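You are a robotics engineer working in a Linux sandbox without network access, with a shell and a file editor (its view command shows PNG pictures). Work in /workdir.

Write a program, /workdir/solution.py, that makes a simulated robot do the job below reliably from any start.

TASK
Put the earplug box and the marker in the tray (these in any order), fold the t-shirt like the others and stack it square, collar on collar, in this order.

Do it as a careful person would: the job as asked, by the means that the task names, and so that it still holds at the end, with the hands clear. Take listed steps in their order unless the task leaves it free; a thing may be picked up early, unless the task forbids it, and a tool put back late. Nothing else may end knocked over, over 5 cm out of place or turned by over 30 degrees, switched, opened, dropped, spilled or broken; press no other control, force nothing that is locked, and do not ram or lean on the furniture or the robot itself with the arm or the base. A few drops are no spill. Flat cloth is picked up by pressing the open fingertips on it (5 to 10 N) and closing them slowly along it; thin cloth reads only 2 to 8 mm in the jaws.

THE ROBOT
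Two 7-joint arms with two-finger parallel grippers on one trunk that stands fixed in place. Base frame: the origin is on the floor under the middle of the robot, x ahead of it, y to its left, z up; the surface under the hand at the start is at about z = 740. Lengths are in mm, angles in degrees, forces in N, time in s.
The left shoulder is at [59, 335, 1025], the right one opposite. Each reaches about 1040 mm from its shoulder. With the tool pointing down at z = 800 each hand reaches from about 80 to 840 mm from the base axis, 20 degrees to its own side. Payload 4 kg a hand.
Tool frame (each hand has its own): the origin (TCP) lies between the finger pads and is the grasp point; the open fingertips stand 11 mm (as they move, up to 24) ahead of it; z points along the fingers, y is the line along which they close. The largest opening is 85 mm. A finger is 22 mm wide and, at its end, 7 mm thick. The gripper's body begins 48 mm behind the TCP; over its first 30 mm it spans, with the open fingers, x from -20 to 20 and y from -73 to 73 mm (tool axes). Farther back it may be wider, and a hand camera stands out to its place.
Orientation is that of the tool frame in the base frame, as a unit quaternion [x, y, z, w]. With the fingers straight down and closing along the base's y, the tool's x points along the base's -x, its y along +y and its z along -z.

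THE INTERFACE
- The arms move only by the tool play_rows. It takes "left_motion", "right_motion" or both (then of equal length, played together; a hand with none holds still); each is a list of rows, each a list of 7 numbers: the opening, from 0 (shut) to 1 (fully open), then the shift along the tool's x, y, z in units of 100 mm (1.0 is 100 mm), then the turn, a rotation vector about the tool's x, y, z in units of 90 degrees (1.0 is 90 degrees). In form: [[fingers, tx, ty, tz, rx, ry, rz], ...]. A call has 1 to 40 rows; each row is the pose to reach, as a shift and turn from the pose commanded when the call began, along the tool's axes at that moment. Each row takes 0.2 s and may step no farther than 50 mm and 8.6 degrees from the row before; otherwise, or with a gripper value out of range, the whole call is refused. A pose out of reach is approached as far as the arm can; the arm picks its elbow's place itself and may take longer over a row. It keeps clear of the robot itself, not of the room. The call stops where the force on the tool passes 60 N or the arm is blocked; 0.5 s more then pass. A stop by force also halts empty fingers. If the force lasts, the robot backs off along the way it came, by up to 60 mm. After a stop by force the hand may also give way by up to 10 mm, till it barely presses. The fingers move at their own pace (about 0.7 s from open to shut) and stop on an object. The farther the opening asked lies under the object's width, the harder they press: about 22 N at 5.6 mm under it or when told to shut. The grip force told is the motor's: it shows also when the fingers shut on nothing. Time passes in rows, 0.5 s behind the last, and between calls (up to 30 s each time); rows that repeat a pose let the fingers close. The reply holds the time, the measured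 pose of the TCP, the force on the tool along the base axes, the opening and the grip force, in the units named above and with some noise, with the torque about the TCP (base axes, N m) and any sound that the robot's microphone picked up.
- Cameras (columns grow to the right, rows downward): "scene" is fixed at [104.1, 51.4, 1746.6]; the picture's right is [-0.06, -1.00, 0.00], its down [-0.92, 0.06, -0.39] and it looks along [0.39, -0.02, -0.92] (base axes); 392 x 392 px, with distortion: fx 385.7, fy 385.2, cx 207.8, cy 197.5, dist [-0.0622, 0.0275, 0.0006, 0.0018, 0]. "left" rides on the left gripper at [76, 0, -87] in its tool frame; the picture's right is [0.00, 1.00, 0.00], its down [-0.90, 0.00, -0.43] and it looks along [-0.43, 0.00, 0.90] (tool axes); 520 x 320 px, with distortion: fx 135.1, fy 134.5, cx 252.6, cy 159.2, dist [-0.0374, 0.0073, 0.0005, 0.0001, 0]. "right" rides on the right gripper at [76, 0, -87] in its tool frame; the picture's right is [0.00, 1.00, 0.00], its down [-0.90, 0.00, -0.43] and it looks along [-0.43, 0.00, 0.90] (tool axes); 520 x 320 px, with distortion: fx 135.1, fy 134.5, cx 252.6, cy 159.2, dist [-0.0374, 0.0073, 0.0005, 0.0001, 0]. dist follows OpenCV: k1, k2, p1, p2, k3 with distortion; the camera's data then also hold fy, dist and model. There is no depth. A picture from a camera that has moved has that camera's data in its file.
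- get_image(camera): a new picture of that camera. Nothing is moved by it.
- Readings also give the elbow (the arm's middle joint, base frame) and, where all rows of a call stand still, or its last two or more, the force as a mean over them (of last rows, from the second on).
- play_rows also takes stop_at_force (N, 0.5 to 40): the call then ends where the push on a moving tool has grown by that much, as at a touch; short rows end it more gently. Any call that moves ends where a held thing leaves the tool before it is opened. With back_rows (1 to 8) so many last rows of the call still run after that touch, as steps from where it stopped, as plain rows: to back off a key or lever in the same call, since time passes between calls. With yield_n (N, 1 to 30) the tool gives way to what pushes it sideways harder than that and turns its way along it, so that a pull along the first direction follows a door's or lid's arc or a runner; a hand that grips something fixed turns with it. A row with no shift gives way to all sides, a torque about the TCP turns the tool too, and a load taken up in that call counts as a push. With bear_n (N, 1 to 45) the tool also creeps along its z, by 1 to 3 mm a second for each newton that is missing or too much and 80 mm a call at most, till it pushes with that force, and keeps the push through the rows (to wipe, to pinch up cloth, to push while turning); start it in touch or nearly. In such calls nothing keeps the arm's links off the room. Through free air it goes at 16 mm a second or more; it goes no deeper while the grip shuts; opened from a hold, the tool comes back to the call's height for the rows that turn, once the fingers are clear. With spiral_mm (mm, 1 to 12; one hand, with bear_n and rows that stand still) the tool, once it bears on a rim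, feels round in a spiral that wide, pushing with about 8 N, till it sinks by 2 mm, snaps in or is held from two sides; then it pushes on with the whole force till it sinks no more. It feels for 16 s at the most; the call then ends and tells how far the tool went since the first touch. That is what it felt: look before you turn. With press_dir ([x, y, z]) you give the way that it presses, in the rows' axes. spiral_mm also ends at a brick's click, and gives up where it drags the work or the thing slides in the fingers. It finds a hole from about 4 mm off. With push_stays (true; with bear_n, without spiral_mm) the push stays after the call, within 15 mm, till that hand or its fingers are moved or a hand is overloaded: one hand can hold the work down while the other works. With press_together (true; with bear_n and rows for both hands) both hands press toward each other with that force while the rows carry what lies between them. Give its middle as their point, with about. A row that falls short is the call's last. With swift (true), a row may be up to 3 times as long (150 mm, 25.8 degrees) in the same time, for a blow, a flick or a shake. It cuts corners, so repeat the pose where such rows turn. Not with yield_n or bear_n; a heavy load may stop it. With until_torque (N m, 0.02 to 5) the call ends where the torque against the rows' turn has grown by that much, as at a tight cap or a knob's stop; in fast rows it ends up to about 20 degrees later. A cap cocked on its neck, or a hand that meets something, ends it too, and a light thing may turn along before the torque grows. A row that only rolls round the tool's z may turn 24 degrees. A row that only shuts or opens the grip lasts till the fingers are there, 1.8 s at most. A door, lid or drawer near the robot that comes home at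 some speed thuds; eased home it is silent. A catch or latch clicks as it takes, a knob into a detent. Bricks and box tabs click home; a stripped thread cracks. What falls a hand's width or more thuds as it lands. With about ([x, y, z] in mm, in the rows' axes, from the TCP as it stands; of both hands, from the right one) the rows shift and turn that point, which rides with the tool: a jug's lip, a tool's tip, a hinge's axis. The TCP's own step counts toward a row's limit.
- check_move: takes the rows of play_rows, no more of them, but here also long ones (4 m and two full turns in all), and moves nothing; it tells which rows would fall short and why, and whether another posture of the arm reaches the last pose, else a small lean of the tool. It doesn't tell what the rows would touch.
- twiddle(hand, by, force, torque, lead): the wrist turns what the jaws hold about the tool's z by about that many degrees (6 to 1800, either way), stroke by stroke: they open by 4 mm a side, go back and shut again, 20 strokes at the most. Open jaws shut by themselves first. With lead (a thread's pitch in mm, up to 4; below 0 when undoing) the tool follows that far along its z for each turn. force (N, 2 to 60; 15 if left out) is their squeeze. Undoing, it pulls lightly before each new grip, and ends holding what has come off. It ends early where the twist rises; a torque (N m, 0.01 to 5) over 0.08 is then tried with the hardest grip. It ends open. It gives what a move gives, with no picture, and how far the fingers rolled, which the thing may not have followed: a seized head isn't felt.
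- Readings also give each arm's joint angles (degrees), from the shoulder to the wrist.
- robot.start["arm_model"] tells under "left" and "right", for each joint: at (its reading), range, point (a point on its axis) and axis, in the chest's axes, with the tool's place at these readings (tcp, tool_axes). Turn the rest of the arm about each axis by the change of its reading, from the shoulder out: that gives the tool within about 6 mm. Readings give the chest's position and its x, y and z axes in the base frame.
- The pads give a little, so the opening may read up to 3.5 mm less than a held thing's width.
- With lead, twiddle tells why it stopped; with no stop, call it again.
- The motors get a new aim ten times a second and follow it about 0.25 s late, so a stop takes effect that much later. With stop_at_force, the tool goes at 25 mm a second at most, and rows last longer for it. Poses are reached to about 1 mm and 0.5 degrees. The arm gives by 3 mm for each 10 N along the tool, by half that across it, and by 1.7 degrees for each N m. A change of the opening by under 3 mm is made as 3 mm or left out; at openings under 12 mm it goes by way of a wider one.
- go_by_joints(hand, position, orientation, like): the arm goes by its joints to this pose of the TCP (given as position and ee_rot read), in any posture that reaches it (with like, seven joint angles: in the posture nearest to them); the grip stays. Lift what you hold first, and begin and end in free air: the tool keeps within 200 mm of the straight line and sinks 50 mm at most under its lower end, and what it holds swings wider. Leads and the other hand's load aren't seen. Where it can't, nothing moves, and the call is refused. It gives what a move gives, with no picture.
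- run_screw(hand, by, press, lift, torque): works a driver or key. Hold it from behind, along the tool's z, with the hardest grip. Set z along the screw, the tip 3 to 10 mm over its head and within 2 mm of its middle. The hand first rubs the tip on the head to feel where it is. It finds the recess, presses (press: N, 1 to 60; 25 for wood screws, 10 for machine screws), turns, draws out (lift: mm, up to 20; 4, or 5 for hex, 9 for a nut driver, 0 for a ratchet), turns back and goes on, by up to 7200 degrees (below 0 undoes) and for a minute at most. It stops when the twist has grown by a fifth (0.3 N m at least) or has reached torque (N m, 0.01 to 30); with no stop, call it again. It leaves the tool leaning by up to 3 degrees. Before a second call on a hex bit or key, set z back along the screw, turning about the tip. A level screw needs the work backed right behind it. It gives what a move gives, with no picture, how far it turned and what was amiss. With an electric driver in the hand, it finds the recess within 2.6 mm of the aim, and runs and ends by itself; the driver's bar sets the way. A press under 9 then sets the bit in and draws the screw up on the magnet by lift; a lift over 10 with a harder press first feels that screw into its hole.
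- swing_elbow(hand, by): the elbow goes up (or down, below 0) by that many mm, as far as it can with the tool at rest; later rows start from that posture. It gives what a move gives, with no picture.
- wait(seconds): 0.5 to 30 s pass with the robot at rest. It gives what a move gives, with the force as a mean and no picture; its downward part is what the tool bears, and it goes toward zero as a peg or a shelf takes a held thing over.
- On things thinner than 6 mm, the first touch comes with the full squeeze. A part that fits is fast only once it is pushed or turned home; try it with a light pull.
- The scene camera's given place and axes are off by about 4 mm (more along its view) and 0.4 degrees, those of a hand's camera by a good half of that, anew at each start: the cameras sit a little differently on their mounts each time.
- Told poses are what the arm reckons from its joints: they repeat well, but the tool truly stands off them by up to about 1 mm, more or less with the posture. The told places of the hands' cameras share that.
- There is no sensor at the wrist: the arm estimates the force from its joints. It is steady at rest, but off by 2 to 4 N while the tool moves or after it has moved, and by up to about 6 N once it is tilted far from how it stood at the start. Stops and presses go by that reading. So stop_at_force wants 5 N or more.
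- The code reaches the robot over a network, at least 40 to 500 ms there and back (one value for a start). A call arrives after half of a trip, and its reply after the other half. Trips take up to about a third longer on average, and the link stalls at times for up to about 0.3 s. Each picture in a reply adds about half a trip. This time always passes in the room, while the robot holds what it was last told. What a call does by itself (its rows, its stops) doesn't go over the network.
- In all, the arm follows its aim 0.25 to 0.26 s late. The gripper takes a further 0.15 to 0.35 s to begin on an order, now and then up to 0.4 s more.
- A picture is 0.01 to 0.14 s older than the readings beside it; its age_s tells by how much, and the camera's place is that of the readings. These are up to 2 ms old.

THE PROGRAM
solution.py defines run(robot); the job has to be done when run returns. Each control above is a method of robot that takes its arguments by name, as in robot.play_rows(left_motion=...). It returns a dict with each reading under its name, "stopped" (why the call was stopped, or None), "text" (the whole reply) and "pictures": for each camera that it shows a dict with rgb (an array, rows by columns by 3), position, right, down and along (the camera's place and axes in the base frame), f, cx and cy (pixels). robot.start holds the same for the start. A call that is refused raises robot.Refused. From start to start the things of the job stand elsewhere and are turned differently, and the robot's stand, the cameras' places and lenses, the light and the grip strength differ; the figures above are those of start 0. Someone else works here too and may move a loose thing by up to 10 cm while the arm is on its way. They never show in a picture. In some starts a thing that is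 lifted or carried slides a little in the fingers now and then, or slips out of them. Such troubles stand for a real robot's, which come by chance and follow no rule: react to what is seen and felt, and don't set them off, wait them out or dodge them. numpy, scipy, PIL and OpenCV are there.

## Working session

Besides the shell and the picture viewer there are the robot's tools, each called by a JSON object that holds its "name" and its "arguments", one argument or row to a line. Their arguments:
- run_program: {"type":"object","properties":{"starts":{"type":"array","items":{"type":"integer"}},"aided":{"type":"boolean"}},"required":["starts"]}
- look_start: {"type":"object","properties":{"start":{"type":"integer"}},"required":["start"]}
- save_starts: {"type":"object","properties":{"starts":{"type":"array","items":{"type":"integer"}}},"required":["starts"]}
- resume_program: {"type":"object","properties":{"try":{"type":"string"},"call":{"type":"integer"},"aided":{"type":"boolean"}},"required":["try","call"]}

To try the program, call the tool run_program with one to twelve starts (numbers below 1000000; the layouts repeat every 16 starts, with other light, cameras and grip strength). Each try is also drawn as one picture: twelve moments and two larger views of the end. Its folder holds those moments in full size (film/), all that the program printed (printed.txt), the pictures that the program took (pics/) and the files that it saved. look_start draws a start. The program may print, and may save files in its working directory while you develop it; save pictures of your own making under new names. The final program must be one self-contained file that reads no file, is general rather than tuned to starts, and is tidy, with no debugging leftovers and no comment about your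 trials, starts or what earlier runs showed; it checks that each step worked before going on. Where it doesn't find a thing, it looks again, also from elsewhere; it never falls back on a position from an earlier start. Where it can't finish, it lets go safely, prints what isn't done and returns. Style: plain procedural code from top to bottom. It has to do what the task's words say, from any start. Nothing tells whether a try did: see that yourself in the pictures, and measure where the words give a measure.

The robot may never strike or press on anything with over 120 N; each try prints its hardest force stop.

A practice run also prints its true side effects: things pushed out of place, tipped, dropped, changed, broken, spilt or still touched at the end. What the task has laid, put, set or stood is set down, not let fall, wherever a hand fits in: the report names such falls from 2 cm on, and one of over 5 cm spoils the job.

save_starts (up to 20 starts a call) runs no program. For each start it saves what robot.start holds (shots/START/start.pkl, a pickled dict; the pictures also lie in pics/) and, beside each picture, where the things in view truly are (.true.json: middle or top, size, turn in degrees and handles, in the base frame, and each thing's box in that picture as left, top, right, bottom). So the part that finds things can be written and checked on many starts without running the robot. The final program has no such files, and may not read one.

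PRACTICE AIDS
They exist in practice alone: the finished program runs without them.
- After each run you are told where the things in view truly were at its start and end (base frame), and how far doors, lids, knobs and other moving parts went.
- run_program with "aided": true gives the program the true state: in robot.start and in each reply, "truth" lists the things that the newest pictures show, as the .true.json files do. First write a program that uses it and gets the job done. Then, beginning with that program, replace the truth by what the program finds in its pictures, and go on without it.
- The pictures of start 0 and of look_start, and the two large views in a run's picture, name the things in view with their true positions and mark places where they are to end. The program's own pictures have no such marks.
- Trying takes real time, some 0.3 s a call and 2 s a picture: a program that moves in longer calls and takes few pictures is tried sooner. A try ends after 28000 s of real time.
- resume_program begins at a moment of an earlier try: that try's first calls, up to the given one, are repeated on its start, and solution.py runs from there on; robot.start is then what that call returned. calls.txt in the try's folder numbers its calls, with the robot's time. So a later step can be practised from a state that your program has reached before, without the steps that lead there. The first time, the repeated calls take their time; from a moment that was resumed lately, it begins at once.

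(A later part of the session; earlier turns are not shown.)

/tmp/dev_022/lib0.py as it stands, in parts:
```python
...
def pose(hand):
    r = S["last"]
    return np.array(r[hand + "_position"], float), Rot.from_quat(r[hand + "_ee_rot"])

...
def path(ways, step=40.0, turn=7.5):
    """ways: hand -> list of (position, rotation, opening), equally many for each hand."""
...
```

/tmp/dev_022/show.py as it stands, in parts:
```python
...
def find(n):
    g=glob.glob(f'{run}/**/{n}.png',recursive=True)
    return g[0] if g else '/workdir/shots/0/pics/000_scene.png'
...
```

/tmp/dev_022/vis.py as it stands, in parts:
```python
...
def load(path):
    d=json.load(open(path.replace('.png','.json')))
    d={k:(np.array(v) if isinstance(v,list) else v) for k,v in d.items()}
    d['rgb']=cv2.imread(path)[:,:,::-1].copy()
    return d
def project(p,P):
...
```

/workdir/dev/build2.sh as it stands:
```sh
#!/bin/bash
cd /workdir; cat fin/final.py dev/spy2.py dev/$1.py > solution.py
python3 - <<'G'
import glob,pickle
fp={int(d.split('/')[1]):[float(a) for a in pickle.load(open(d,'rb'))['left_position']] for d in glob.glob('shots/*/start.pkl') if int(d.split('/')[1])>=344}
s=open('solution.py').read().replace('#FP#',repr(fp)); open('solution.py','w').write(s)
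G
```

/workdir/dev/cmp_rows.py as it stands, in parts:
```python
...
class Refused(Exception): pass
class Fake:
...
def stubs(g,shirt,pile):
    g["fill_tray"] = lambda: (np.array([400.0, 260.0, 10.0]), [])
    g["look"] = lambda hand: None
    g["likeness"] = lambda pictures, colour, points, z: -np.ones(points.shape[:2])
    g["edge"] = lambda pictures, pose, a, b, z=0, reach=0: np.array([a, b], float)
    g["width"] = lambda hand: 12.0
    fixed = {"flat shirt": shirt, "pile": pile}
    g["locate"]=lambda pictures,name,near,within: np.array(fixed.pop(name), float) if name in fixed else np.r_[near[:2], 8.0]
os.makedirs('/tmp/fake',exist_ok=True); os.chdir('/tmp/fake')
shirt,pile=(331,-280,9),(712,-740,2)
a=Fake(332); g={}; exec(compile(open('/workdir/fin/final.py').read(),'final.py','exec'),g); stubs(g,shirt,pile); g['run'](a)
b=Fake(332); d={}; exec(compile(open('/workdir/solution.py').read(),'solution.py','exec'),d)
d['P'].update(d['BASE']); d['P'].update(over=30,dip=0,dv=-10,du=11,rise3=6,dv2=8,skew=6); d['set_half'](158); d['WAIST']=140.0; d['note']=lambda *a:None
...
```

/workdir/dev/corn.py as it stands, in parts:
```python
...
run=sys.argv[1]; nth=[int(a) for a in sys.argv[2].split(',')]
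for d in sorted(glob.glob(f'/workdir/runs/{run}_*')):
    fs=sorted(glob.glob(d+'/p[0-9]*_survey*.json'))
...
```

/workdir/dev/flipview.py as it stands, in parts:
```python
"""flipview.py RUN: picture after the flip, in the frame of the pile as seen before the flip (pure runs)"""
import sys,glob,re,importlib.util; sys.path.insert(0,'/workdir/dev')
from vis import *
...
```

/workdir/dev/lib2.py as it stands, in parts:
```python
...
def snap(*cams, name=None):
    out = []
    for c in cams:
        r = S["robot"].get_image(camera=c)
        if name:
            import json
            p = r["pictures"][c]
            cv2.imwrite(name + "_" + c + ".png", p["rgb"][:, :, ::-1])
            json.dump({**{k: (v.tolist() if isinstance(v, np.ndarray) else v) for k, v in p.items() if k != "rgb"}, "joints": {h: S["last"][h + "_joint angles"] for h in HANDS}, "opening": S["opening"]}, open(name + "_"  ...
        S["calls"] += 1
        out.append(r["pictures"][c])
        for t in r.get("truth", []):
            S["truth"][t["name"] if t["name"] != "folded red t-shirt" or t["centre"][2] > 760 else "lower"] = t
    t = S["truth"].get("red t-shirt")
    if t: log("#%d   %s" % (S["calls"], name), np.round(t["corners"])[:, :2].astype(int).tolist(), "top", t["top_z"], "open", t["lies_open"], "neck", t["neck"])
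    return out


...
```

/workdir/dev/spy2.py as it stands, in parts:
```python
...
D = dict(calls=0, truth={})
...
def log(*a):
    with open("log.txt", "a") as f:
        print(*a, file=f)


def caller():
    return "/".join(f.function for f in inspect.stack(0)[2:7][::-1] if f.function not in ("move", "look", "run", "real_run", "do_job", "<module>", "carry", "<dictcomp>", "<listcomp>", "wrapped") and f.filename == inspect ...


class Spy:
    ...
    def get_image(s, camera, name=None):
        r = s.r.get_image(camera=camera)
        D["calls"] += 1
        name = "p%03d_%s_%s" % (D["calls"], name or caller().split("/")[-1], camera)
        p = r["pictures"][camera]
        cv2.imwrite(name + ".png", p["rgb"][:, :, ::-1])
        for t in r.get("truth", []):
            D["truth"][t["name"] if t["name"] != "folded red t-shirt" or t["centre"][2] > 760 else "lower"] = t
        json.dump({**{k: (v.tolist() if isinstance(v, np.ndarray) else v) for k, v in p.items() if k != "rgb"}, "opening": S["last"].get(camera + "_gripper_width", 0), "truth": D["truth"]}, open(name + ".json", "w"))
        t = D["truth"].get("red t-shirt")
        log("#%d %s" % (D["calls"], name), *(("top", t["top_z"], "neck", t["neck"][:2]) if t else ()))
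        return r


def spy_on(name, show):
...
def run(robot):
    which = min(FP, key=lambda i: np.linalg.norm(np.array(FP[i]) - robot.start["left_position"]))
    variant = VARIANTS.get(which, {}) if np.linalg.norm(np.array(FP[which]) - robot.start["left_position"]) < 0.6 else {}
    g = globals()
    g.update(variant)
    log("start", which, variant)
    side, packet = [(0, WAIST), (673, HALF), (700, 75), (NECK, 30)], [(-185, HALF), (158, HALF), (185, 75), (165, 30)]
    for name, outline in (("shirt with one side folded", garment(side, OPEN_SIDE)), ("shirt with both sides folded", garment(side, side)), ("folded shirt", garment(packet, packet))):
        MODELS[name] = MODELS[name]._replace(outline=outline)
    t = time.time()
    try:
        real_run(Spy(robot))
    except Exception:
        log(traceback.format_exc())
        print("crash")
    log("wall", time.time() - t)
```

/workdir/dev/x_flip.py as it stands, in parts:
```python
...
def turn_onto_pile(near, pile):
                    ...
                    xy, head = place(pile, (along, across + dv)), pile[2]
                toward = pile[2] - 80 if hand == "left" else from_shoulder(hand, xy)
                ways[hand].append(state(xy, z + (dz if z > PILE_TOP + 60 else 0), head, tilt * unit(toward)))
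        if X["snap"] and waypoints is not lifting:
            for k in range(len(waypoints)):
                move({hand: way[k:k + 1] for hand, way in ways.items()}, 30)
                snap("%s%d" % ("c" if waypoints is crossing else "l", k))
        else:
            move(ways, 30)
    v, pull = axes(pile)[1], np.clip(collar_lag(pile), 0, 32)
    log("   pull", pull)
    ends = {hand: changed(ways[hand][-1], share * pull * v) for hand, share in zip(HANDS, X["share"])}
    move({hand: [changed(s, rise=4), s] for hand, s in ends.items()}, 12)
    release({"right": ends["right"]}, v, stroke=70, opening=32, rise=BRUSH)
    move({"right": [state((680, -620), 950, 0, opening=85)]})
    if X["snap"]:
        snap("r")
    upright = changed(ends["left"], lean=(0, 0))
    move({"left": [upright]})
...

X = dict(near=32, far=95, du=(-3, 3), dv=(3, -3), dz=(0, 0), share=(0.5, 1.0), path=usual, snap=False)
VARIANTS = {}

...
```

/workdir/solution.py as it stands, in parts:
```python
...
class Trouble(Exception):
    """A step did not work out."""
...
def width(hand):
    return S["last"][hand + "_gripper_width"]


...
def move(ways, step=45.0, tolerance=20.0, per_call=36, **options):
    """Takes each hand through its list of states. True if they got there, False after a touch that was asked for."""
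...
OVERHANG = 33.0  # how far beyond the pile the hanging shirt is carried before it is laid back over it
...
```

```bash
cd /workdir; cat runs/035_start1113/log.txt | grep -v "^#.* p[0-9]" | cut -c1-120 | tail -32; python3 - <<'E'
import glob,cv2,numpy as np
d='runs/035_start1113'
rows=[]
for tag in ('c0','c1','l0','l1','l2','l3','r'):
    ims=[cv2.imread(glob.glob(f'{d}/p*_{tag}_{c}.png')[0]) for c in ('scene','left','right')]
    ims[0]=cv2.resize(ims[0],(320,320)); r=np.hstack(ims); cv2.putText(r,tag,(3,15),0,.6,(255,255,255)); rows.append(r)
cv2.imwrite('/tmp/s.png',np.vstack(rows[:4])); cv2.imwrite('/tmp/s2.png',np.vstack(rows[4:]))
E
```

```text
   locate folded shirt [564.9, -60.4, 9.1] -
   NOTE packet -160 310
#3 turn_onto_pile/travel/play/order t=247 real 5 n=13  | l [414, -83, 849, 10, 0, 0] F[-2, -1, 0] w50.4 e[253, 132, 1342
#4 turn_onto_pile/take/play/order t=249 real 3 n=4  | l [405, -240, 828, 10, 23, 13] F[0, 1, -1] w53.2 e[169, -30, 1214]
#6 turn_onto_pile/take/play/order t=251 real 8 n=4  | l [439, -219, 749, 10, 22, 13] F[0, -2, 1] w53.6 e[194, -35, 1186]
#7 turn_onto_pile/take/play/order t=254 real 33 n=11  | l [436, -194, 751, 10, 20, 24] F[-1, -3, 5] w6.8 e[203, -51, 113
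   NOTE pinch l 42 6.8 
#8 turn_onto_pile/play/order t=256 real 28 n=7  | l [431, -190, 757, 10, 3, -14] F[-1, 1, -1] w6.5 e[300, 101, 1284]
#9 turn_onto_pile/play/order t=259 real 24 n=7  | r [691, -193, 899, 10, 0, 0] F[0, -1, 0] w50.4 e[420, -352, 1241]
#10 turn_onto_pile/take/play/order t=260 real 13 n=2  | r [691, -189, 831, 10, -1, 9] F[1, 0, 1] w50.4 e[431, -396, 1212
#12 turn_onto_pile/take/play/order t=262 real 19 n=4  | r [688, -182, 744, 10, -2, 9] F[2, 0, 2] w50.4 e[449, -398, 1171
#13 turn_onto_pile/take/play/order t=265 real 53 n=11  | r [685, -159, 748, 10, -3, 19] F[0, 0, 5] w7.2 e[449, -430, 115
   NOTE pinch r 42 7.2 
#15 turn_onto_pile/play/order t=268 real 50 n=14  | l [421, -141, 1092, 10, 9, -29] F[0, 1, -3] w6.5 e[180, 263, 1422] |
#16 turn_onto_pile/play/order t=272 real 52 n=16  | l [448, -598, 1094, 7, 23, -73] F[0, 2, 0] w6.5 e[254, 7, 1212] | r 
#20 turn_onto_pile/play/order t=274 real 16 n=2  | l [449, -598, 1047, 7, 22, -73] F[-2, 2, 1] w6.5 e[270, 6, 1193] | r 
#24 turn_onto_pile/play/order t=276 real 22 n=2  | l [443, -545, 1026, 7, 23, -73] F[0, 1, 0] w6.5 e[290, 45, 1233] | r 
#28 turn_onto_pile/play/order t=279 real 20 n=5  | l [432, -460, 930, 7, 16, -53] F[-1, 0, 0] w6.5 e[269, 63, 1273] | r 
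#32 turn_onto_pile/play/order t=281 real 27 n=6  | l [419, -357, 819, 7, 9, -29] F[-2, -3, 0] w6.5 e[256, 47, 1267] | r 
#36 turn_onto_pile/play/order t=283 real 17 n=2  | l [416, -325, 796, 7, 9, -29] F[-1, -3, 4] w6.8 e[266, 62, 1276] | r 
   pull 1.705882352941174
#41 turn_onto_pile/play/order t=285 real 18 n=2  | l [415, -323, 794, 7, 9, -29] F[-1, -2, 8] w7.2 e[265, 62, 1276] | r 
#42 turn_onto_pile/release/play/order t=286 real 20 n=1  | r [674, -292, 789, 7, 5, 1] F[0, 2, 4] w32.5 e[398, -438, 125
#43 turn_onto_pile/release/play/order t=289 real 35 n=9  | r [665, -218, 889, 7, 5, 0] F[1, 0, 1] w31.9 e[382, -391, 128
#44 turn_onto_pile/play/order t=291 real 38 n=10  | r [678, -619, 949, 0, 1, 0] F[1, 1, -1] w85.1 e[378, -529, 1216]
#48 turn_onto_pile/play/order t=294 real 32 n=4  | l [416, -324, 793, 7, 3, -5] F[1, -4, 8] w7.2 e[258, -17, 1158]
#49 turn_onto_pile/release/play/order t=295 real 20 n=1  | l [415, -318, 785, 7, 3, -4] F[0, 2, 5] w32.9 e[256, -18, 115
#50 turn_onto_pile/release/play/order t=298 real 19 n=9  | l [404, -242, 887, 7, 0, 0] F[-1, 1, -1] w31.9 e[250, 29, 124
#51 park_left/travel/play/order t=302 real 3 n=14  | l [399, 271, 930, -20, 0, 0] F[-2, -3, -3] w84.7 e[142, 324, 1438]
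#52 look_down/travel/play/order t=305 real 4 n=15  | r [572, -413, 1040, 99, 0, 0] F[1, -1, 0] w85.1 e[276, -516, 1335]
   locate pile with the shirt [575.2, -421.2, 5.6] -
wall 664.9328618049622
```

View /tmp/s.png

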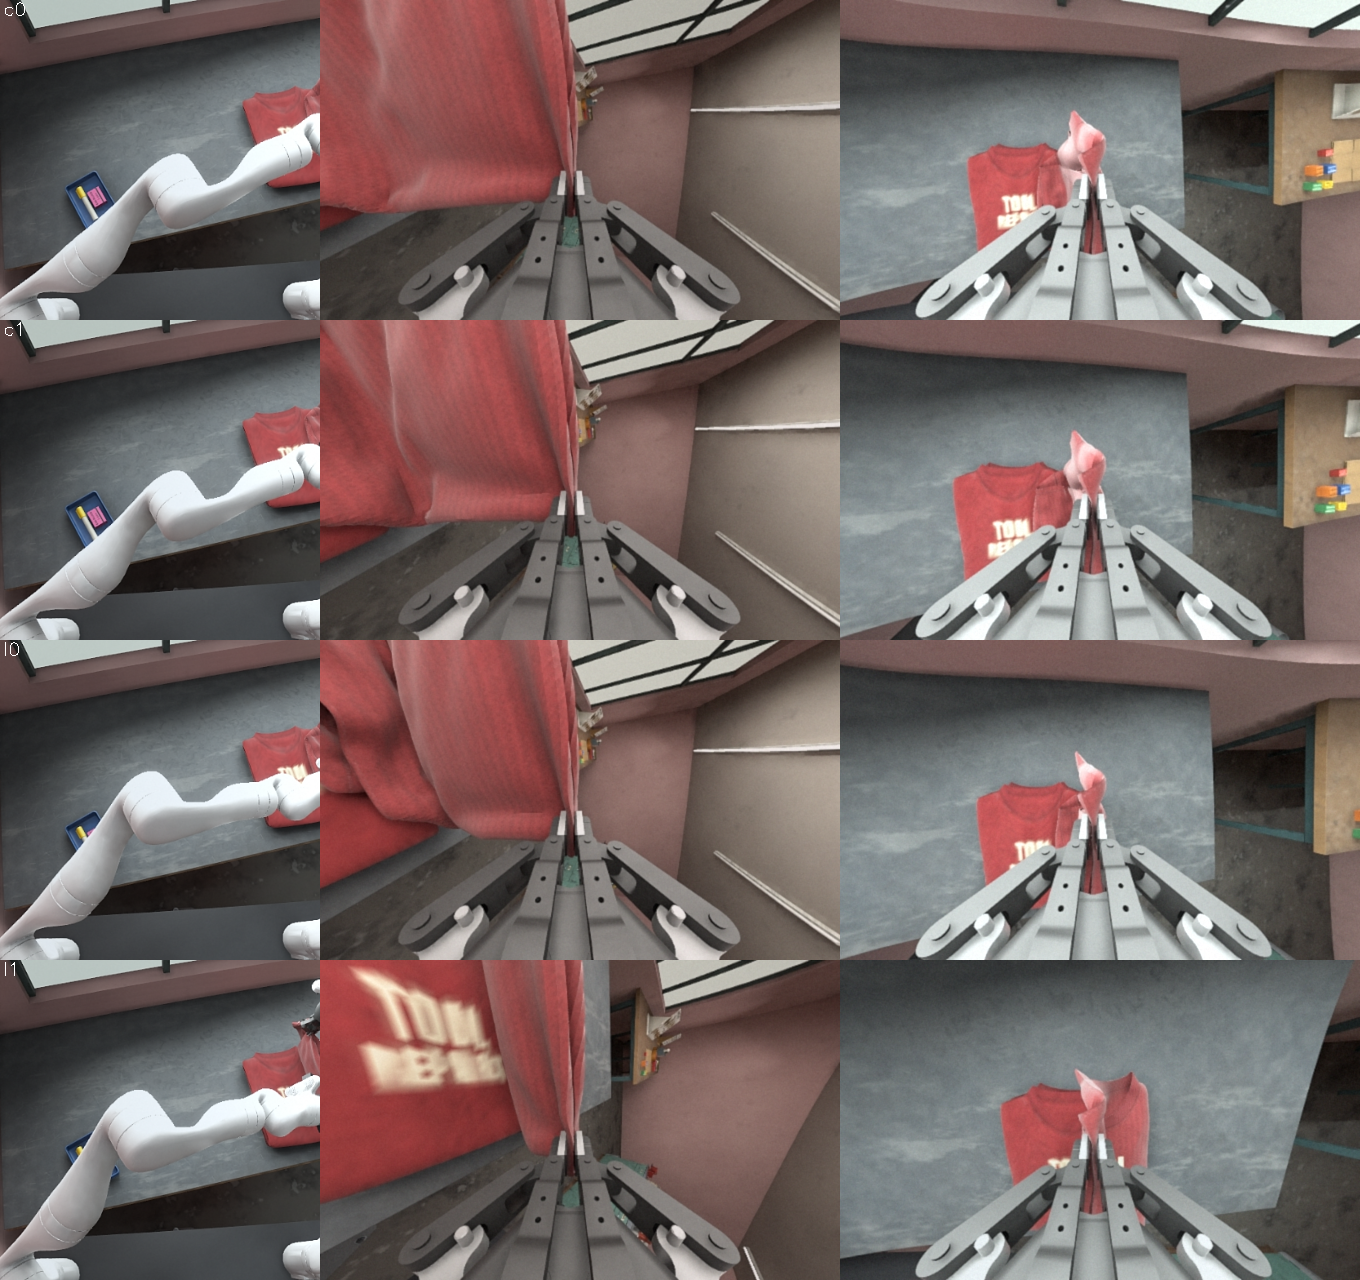

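View /tmp/s2.png

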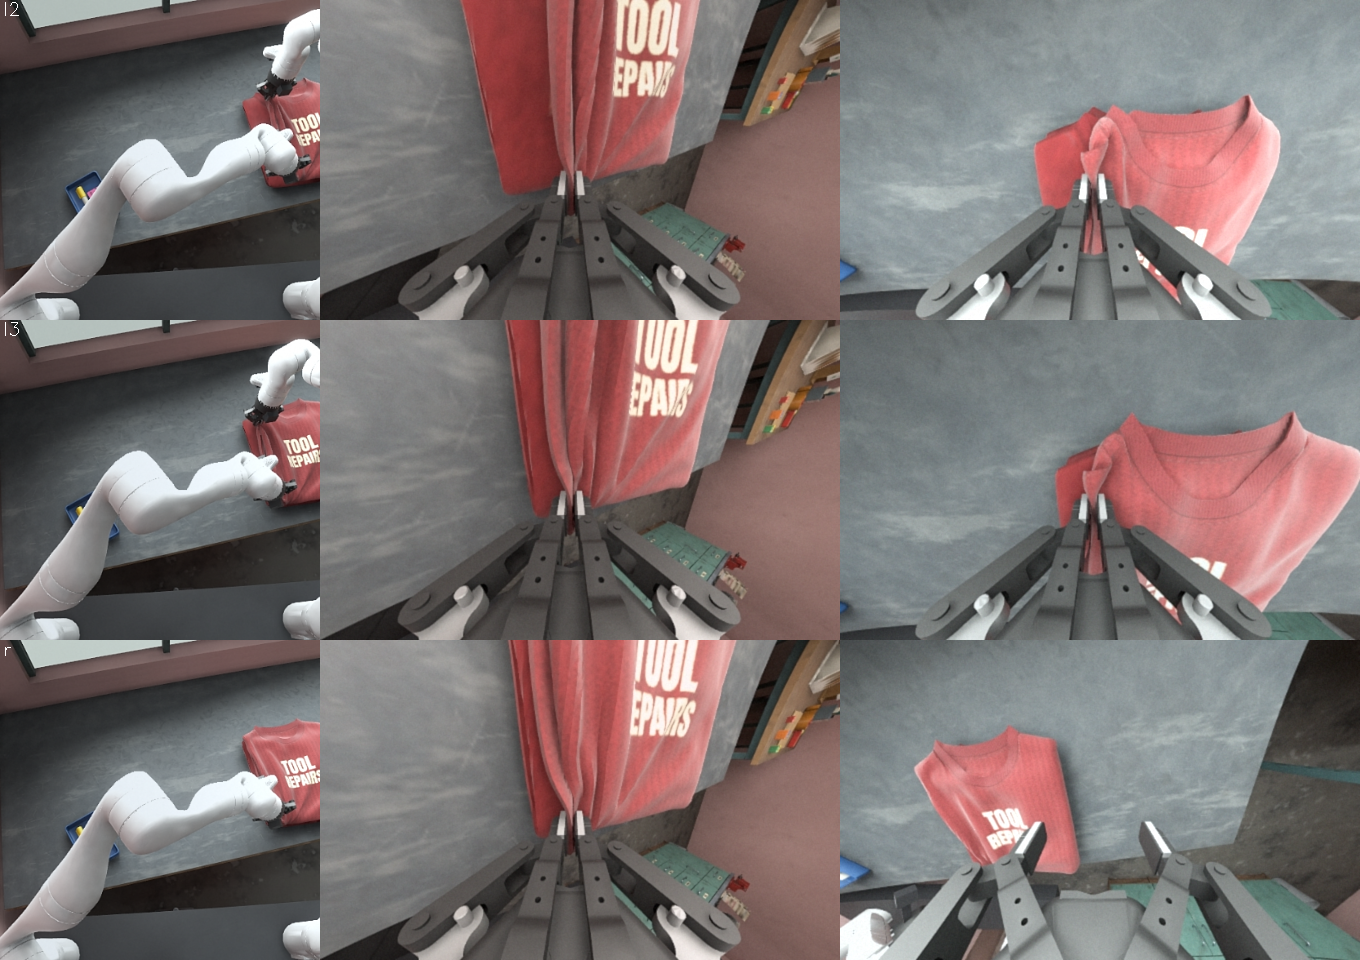

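```bash
cd /workdir; cat > dev/xview.py <<'E'
"""xview.py RUN...: last look in the frame of the pile's true pose, contrast raised"""
import sys,glob,os; sys.path.insert(0,'/workdir/dev')
from vis import *
ims=[]; s=1.1; z=795.
for run in sys.argv[1:]:
  for d in sorted(glob.glob(f'/workdir/runs/{run}_*')):
    fs=sorted(glob.glob(d+'/p[0-9]*_look_down*.png'))
    f=fs[-1] if len(fs)<6 else fs[-3]
    p=load(f); T=p['truth']; t=T['folded red t-shirt']; pose=[*t['centre'][:2],t['yaw']+90]; sh=T['red t-shirt']
    U,V=np.meshgrid(np.arange(210,-225,-s),np.arange(190,-190,-s),indexing='ij'); a=np.radians(pose[2])
    R=np.array([[np.cos(a),np.sin(a)],[-np.sin(a),np.cos(a)]]); L=lambda q:np.round((np.array(q)[...,:2]-pose[:2])@R.T).astype(int).tolist()
    print(d[-13:],'corners',L(sh['corners']),'neck',L(sh['neck']),'top',sh['top_z'],'open',sh['lies_open'])
    X=pose[0]+U*np.cos(a)-V*np.sin(a); Y=pose[1]+U*np.sin(a)+V*np.cos(a)
    u,v=project(p,np.stack([X,Y,np.full_like(X,z)],-1))
    im=cv2.remap(p['rgb'][:,:,::-1].copy(),u.astype('f4'),v.astype('f4'),cv2.INTER_CUBIC).astype(np.float32)
    im=np.clip(im*min(2.2,200/np.percentile(im[:,:,2],70)),0,255).astype(np.uint8)
    for uu in (-186,186): im[int((210-uu)/s),::5]=(0,255,255)
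    for vv in (-143,0,143): im[::5 if vv else 12,int((190-vv)/s)]=(0,255,255)
    cv2.putText(im,os.path.basename(d),(3,im.shape[0]-5),0,.5,(255,255,255)); ims.append(im)
while len(ims)%4: ims.append(ims[0]*0)
cv2.imwrite('/tmp/s.png',np.vstack([np.hstack(ims[r:r+4]) for r in range(0,len(ims),4)]))
E
python3 dev/xview.py 035; python3 - <<'E'
import glob,json,numpy as np
for f in sorted(glob.glob('/workdir/runs/035_start1113/p*_right.json')):
    T=json.load(open(f))['truth']; s=T['red t-shirt']; t=T.get('folded red t-shirt')
    if not t: continue
    a=np.radians(t['yaw']+90); R=np.array([[np.cos(a),np.sin(a)],[-np.sin(a),np.cos(a)]]); L=lambda q:np.round(np.c_[(np.array(q)[:,:2]-t['centre'][:2])@R.T,np.array(q)[:,2]]).astype(int).tolist()
    print(f[-22:-11],t['centre'][:2],t['yaw'],L([s['centre']]),L(s['corners']),L([s['neck']]),L(s['own_corners'][:2]))
E
```

```text
13/p011_ask [573.0, -410.0] -83.0 [[11, 352, 750]] [[-149, 499, 759], [-147, 231, 765], [195, 200, 744], [190, 502, 745]] [[207, 338, 742]] [[142, 301, 746], [144, 447, 750]]
13/p014_ask [573.0, -410.0] -83.0 [[12, 352, 750]] [[-148, 500, 760], [-147, 231, 765], [192, 223, 747], [190, 499, 745]] [[208, 336, 742]] [[142, 303, 746], [144, 445, 750]]
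113/p019_c0 [573.0, -410.0] -83.0 [[-14, -158, 944]] [[-127, -80, 782], [-176, -186, 1071], [179, -183, 907], [115, -76, 787]] [[174, -160, 986]] [[120, -176, 1014], [106, -70, 805]]
113/p023_c1 [573.0, -410.0] -83.0 [[-15, -163, 908]] [[-129, -84, 785], [-176, -187, 1026], [180, -191, 863], [115, -77, 789]] [[173, -165, 941]] [[120, -179, 969], [105, -73, 807]]
113/p027_l0 [573.0, -410.0] -83.0 [[-14, -129, 893]] [[-166, -90, 1033], [-184, -167, 791], [197, -162, 848], [195, -112, 998]] [[176, -135, 923]] [[120, -133, 950], [106, -74, 808]]
113/p031_l1 [573.0, -410.0] -83.0 [[-14, -81, 833]] [[-172, -14, 935], [-183, -168, 781], [180, -157, 767], [190, -21, 890]] [[180, -66, 826]] [[120, -48, 849], [104, -71, 799]]
113/p035_l2 [573.0, -410.0] -83.0 [[-15, -40, 793]] [[-171, 85, 833], [-184, -154, 791], [161, -171, 755], [172, 58, 798]] [[177, -32, 781]] [[118, 3, 795], [101, -61, 790]]
113/p039_l3 [573.0, -409.0] -83.0 [[-15, -22, 791]] [[-170, 117, 810], [-176, -151, 784], [166, -160, 781], [176, 83, 783]] [[177, -12, 781]] [[119, 27, 795], [102, -57, 790]]
13/p040_ask [573.0, -409.0] -83.0 [[-15, -22, 791]] [[-170, 117, 810], [-176, -151, 784], [166, -160, 781], [177, 84, 783]] [[177, -12, 781]] [[119, 27, 795], [102, -57, 790]]
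1113/p047_r [572.0, -408.0] -84.0 [[-15, -19, 790]] [[-172, 116, 808], [-173, -153, 785], [163, -160, 774], [147, 139, 792]] [[177, -1, 781]] [[118, 35, 796], [103, -56, 790]]
13/p053_ask [572.0, -407.0] -84.0 [[-16, -18, 790]] [[-174, 129, 795], [-173, -154, 784], [162, -160, 774], [146, 138, 792]] [[177, -2, 781]] [[117, 34, 796], [102, -56, 790]]Traceback (most recent call last):
  File "/workdir/dev/xview.py", line 8, in <module>
    f=fs[-1] if len(fs)<6 else fs[-3]
      ~~^^^^
IndexError: list index out of range
```

View /tmp/s.png

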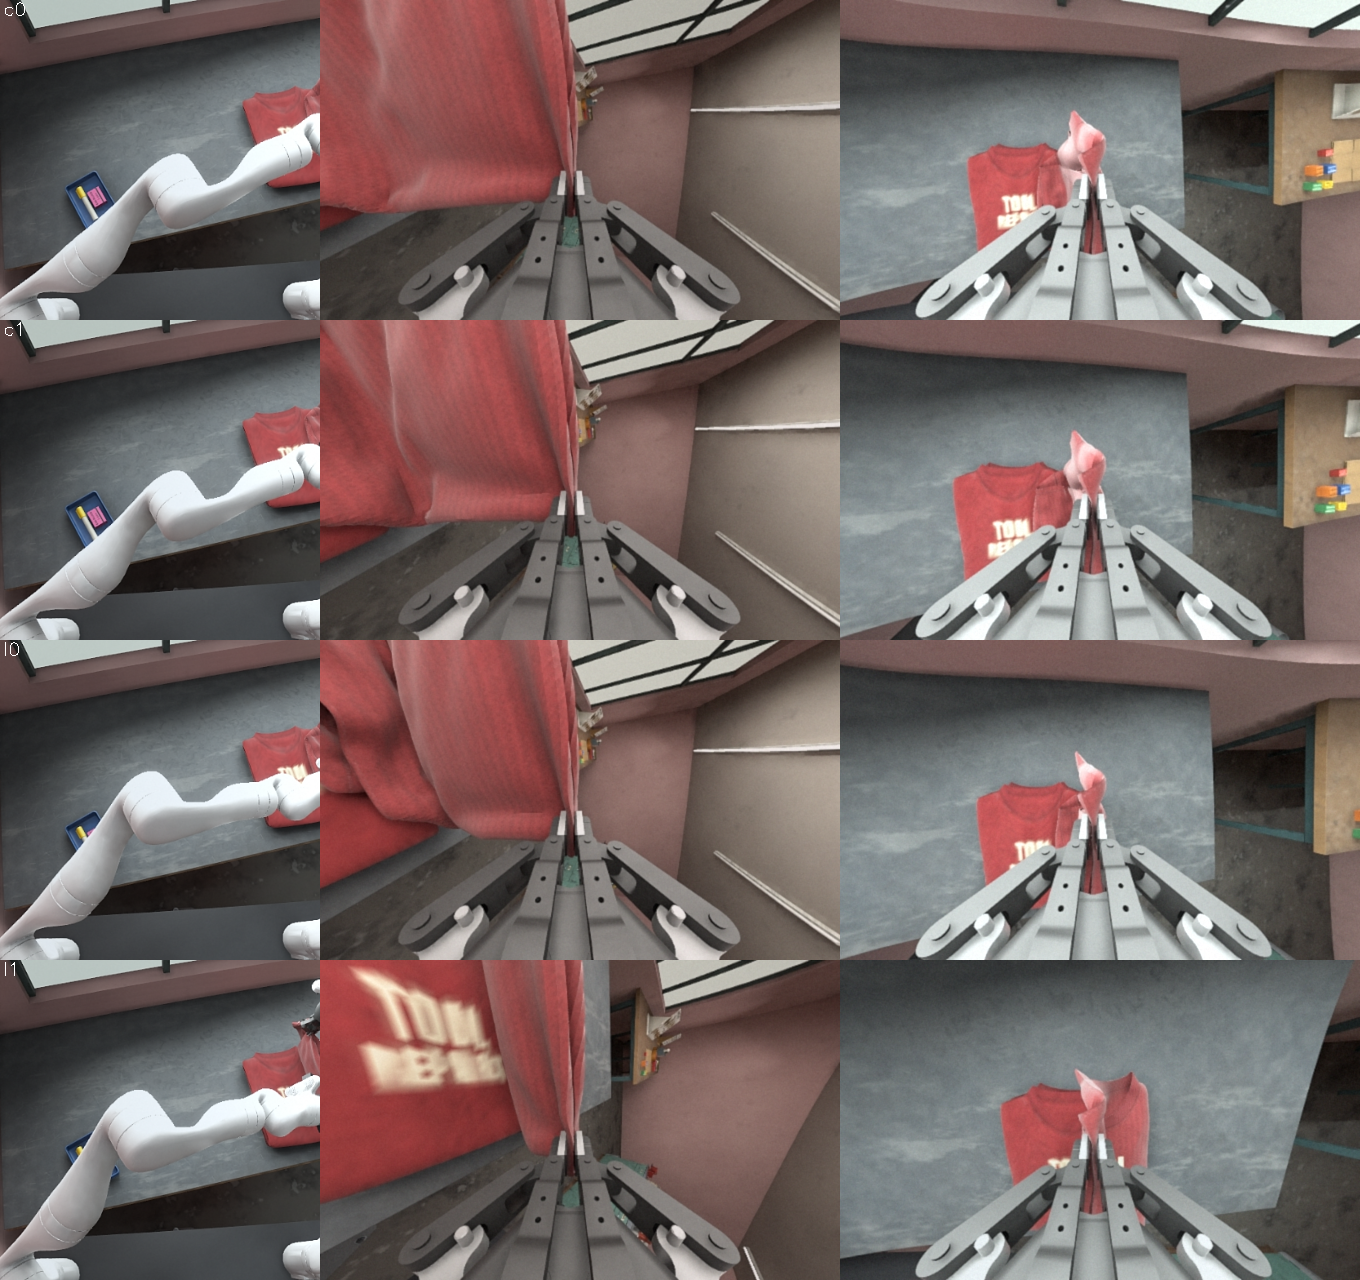

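```bash
cd /workdir; sed -i 's/"move", "look", "run"/"move", "look", "ask", "order", "play", "look_down", "run"/' dev/spy2.py; sed -i "s|fs=sorted(glob.glob(d+'/p\[0-9\]\*_look_down\*.png'))|fs=sorted(glob.glob(d+'/p[0-9]*_survey*.png')) or sorted(glob.glob(d+'/p[0-9]*_ask_right.png'))[-1:]|" dev/xview.py; python3 dev/xview.py 035; python3 -c "
import cv2; im=cv2.imread('/tmp/s.png'); cv2.imwrite('/tmp/s.png',im[:,:350])"
```

```text
035_start1113 corners [[-174, 129], [-173, -154], [162, -160], [146, 138]] neck [177, -2] top 812.0 open 0.31
```

View /tmp/s.png

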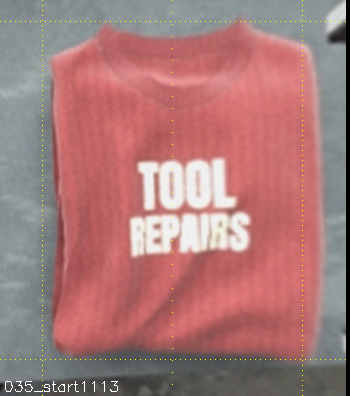

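```bash
cd /workdir; python3 - <<'E'
s=open('dev/x_flip.py').read()
s=s[:s.index('VARIANTS = {}')]
s=s.replace('''        else:
            move(ways, 30)
''','''        elif X["pause"] and waypoints is laying:
            for a, b in ((0, 1), (1, 2), (2, 4)):
                move({hand: way[a:b] for hand, way in ways.items()}, 30)
        else:
            move(ways, 30)
''').replace('path=usual, snap=False)','path=usual, snap=False, pause=False)')
s+='''A, B, C = dict(X=dict(X, pause=True), OVERHANG=25.0), dict(X=dict(X, share=(0.0, 1.0), dv=(-3, -3))), dict(X=dict(X, dz=(15, 0)))
FAULT = None
VARIANTS = dict(zip(range(511, 523), (A, B, C) * 4))
for start, fault in ((511, "fold_left_side"), (512, "fold_right_side"), (513, "fold_in_half"), (514, "half"), (515, "whole")):
    VARIANTS[start] = dict(VARIANTS[start], FAULT=fault)


def fail_after(name):
    real = globals()[name]

    def wrapped(*a):
        out = real(*a)
        log("   pose", name, out)
        if FAULT == name and not D.get("done"):
            D["done"] = True
            raise Trouble("injected")
        return out
    globals()[name] = wrapped


for name in ("fold_left_side", "fold_right_side", "fold_in_half"):
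    fail_after(name)
spy_on("fit", lambda out, pictures, name, *a: ("fit", name, round(out[0], 3), out[1]))
plain_rows = Spy.play_rows


def breaking_rows(s, **k):
    if FAULT in ("half", "whole") and not D.get("done") and "fold_left_side" in caller() and len(k.get("left_motion", [])) == 13 and width("left") < 10 and width("right") < 10:
        D["done"] = True
        plain_rows(s, **({a: b[:7] for a, b in k.items()} if FAULT == "half" else k))
        raise s.Refused("injected")
    return plain_rows(s, **k)


Spy.play_rows = breaking_rows
'''
open('dev/x_full.py','w').write(s)
E
sed -i 's/"look_down", "run"/"look_down", "breaking_rows", "run"/; s/inspect.stack(0)\[2:7\]/inspect.stack(0)[2:10]/; s/log("start", which, variant)/log("start", which, str(variant)[:300])/' dev/spy2.py
bash dev/build2.sh x_full; cat > /tmp/t3.py <<'E'
src=open('/workdir/dev/cmp_rows.py').read().split("os.makedirs")[0]
exec(src)
Fake.wait=lambda s,**k:s.r
os.chdir('/tmp/fake')
for i in (511,512,513,514,515):
    if os.path.exists('log.txt'): os.remove('log.txt')
    a=Fake(i); g={}; exec(compile(open('/workdir/solution.py').read(),'solution.py','exec'),g); stubs(g,(331,-280,9),(712,-740,2))
    g['width']=lambda h:9.0
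    g['fit']=lambda p,name,near,w:(float(name==g['STAGES'][i-510]),np.array([330,-50,8.]) if i<513 else np.array([565,-30,8.]))
    g['run'](a); t=open('log.txt').read(); print(i,t[:60],t.count('\n#'),t[t.find('Traceback'):] if 'Traceback' in t else '')
E
python3 /tmp/t3.py
```

```text
That went wrong: injected.
Done.
511 start 511 {'X': {'near': 32, 'far': 95, 'du': (-3, 3), 'dv': 106 
That went wrong: injected.
Done.
512 start 512 {'X': {'near': 32, 'far': 95, 'du': (-3, 3), 'dv': 102 
That went wrong: injected.
Done.
513 start 513 {'X': {'near': 32, 'far': 95, 'du': (-3, 3), 'dv': 104 
A call was refused: injected.
Done.
514 start 514 {'X': {'near': 32, 'far': 95, 'du': (-3, 3), 'dv': 100 
A call was refused: injected.
Done.
515 start 515 {'X': {'near': 32, 'far': 95, 'du': (-3, 3), 'dv': 98 
```

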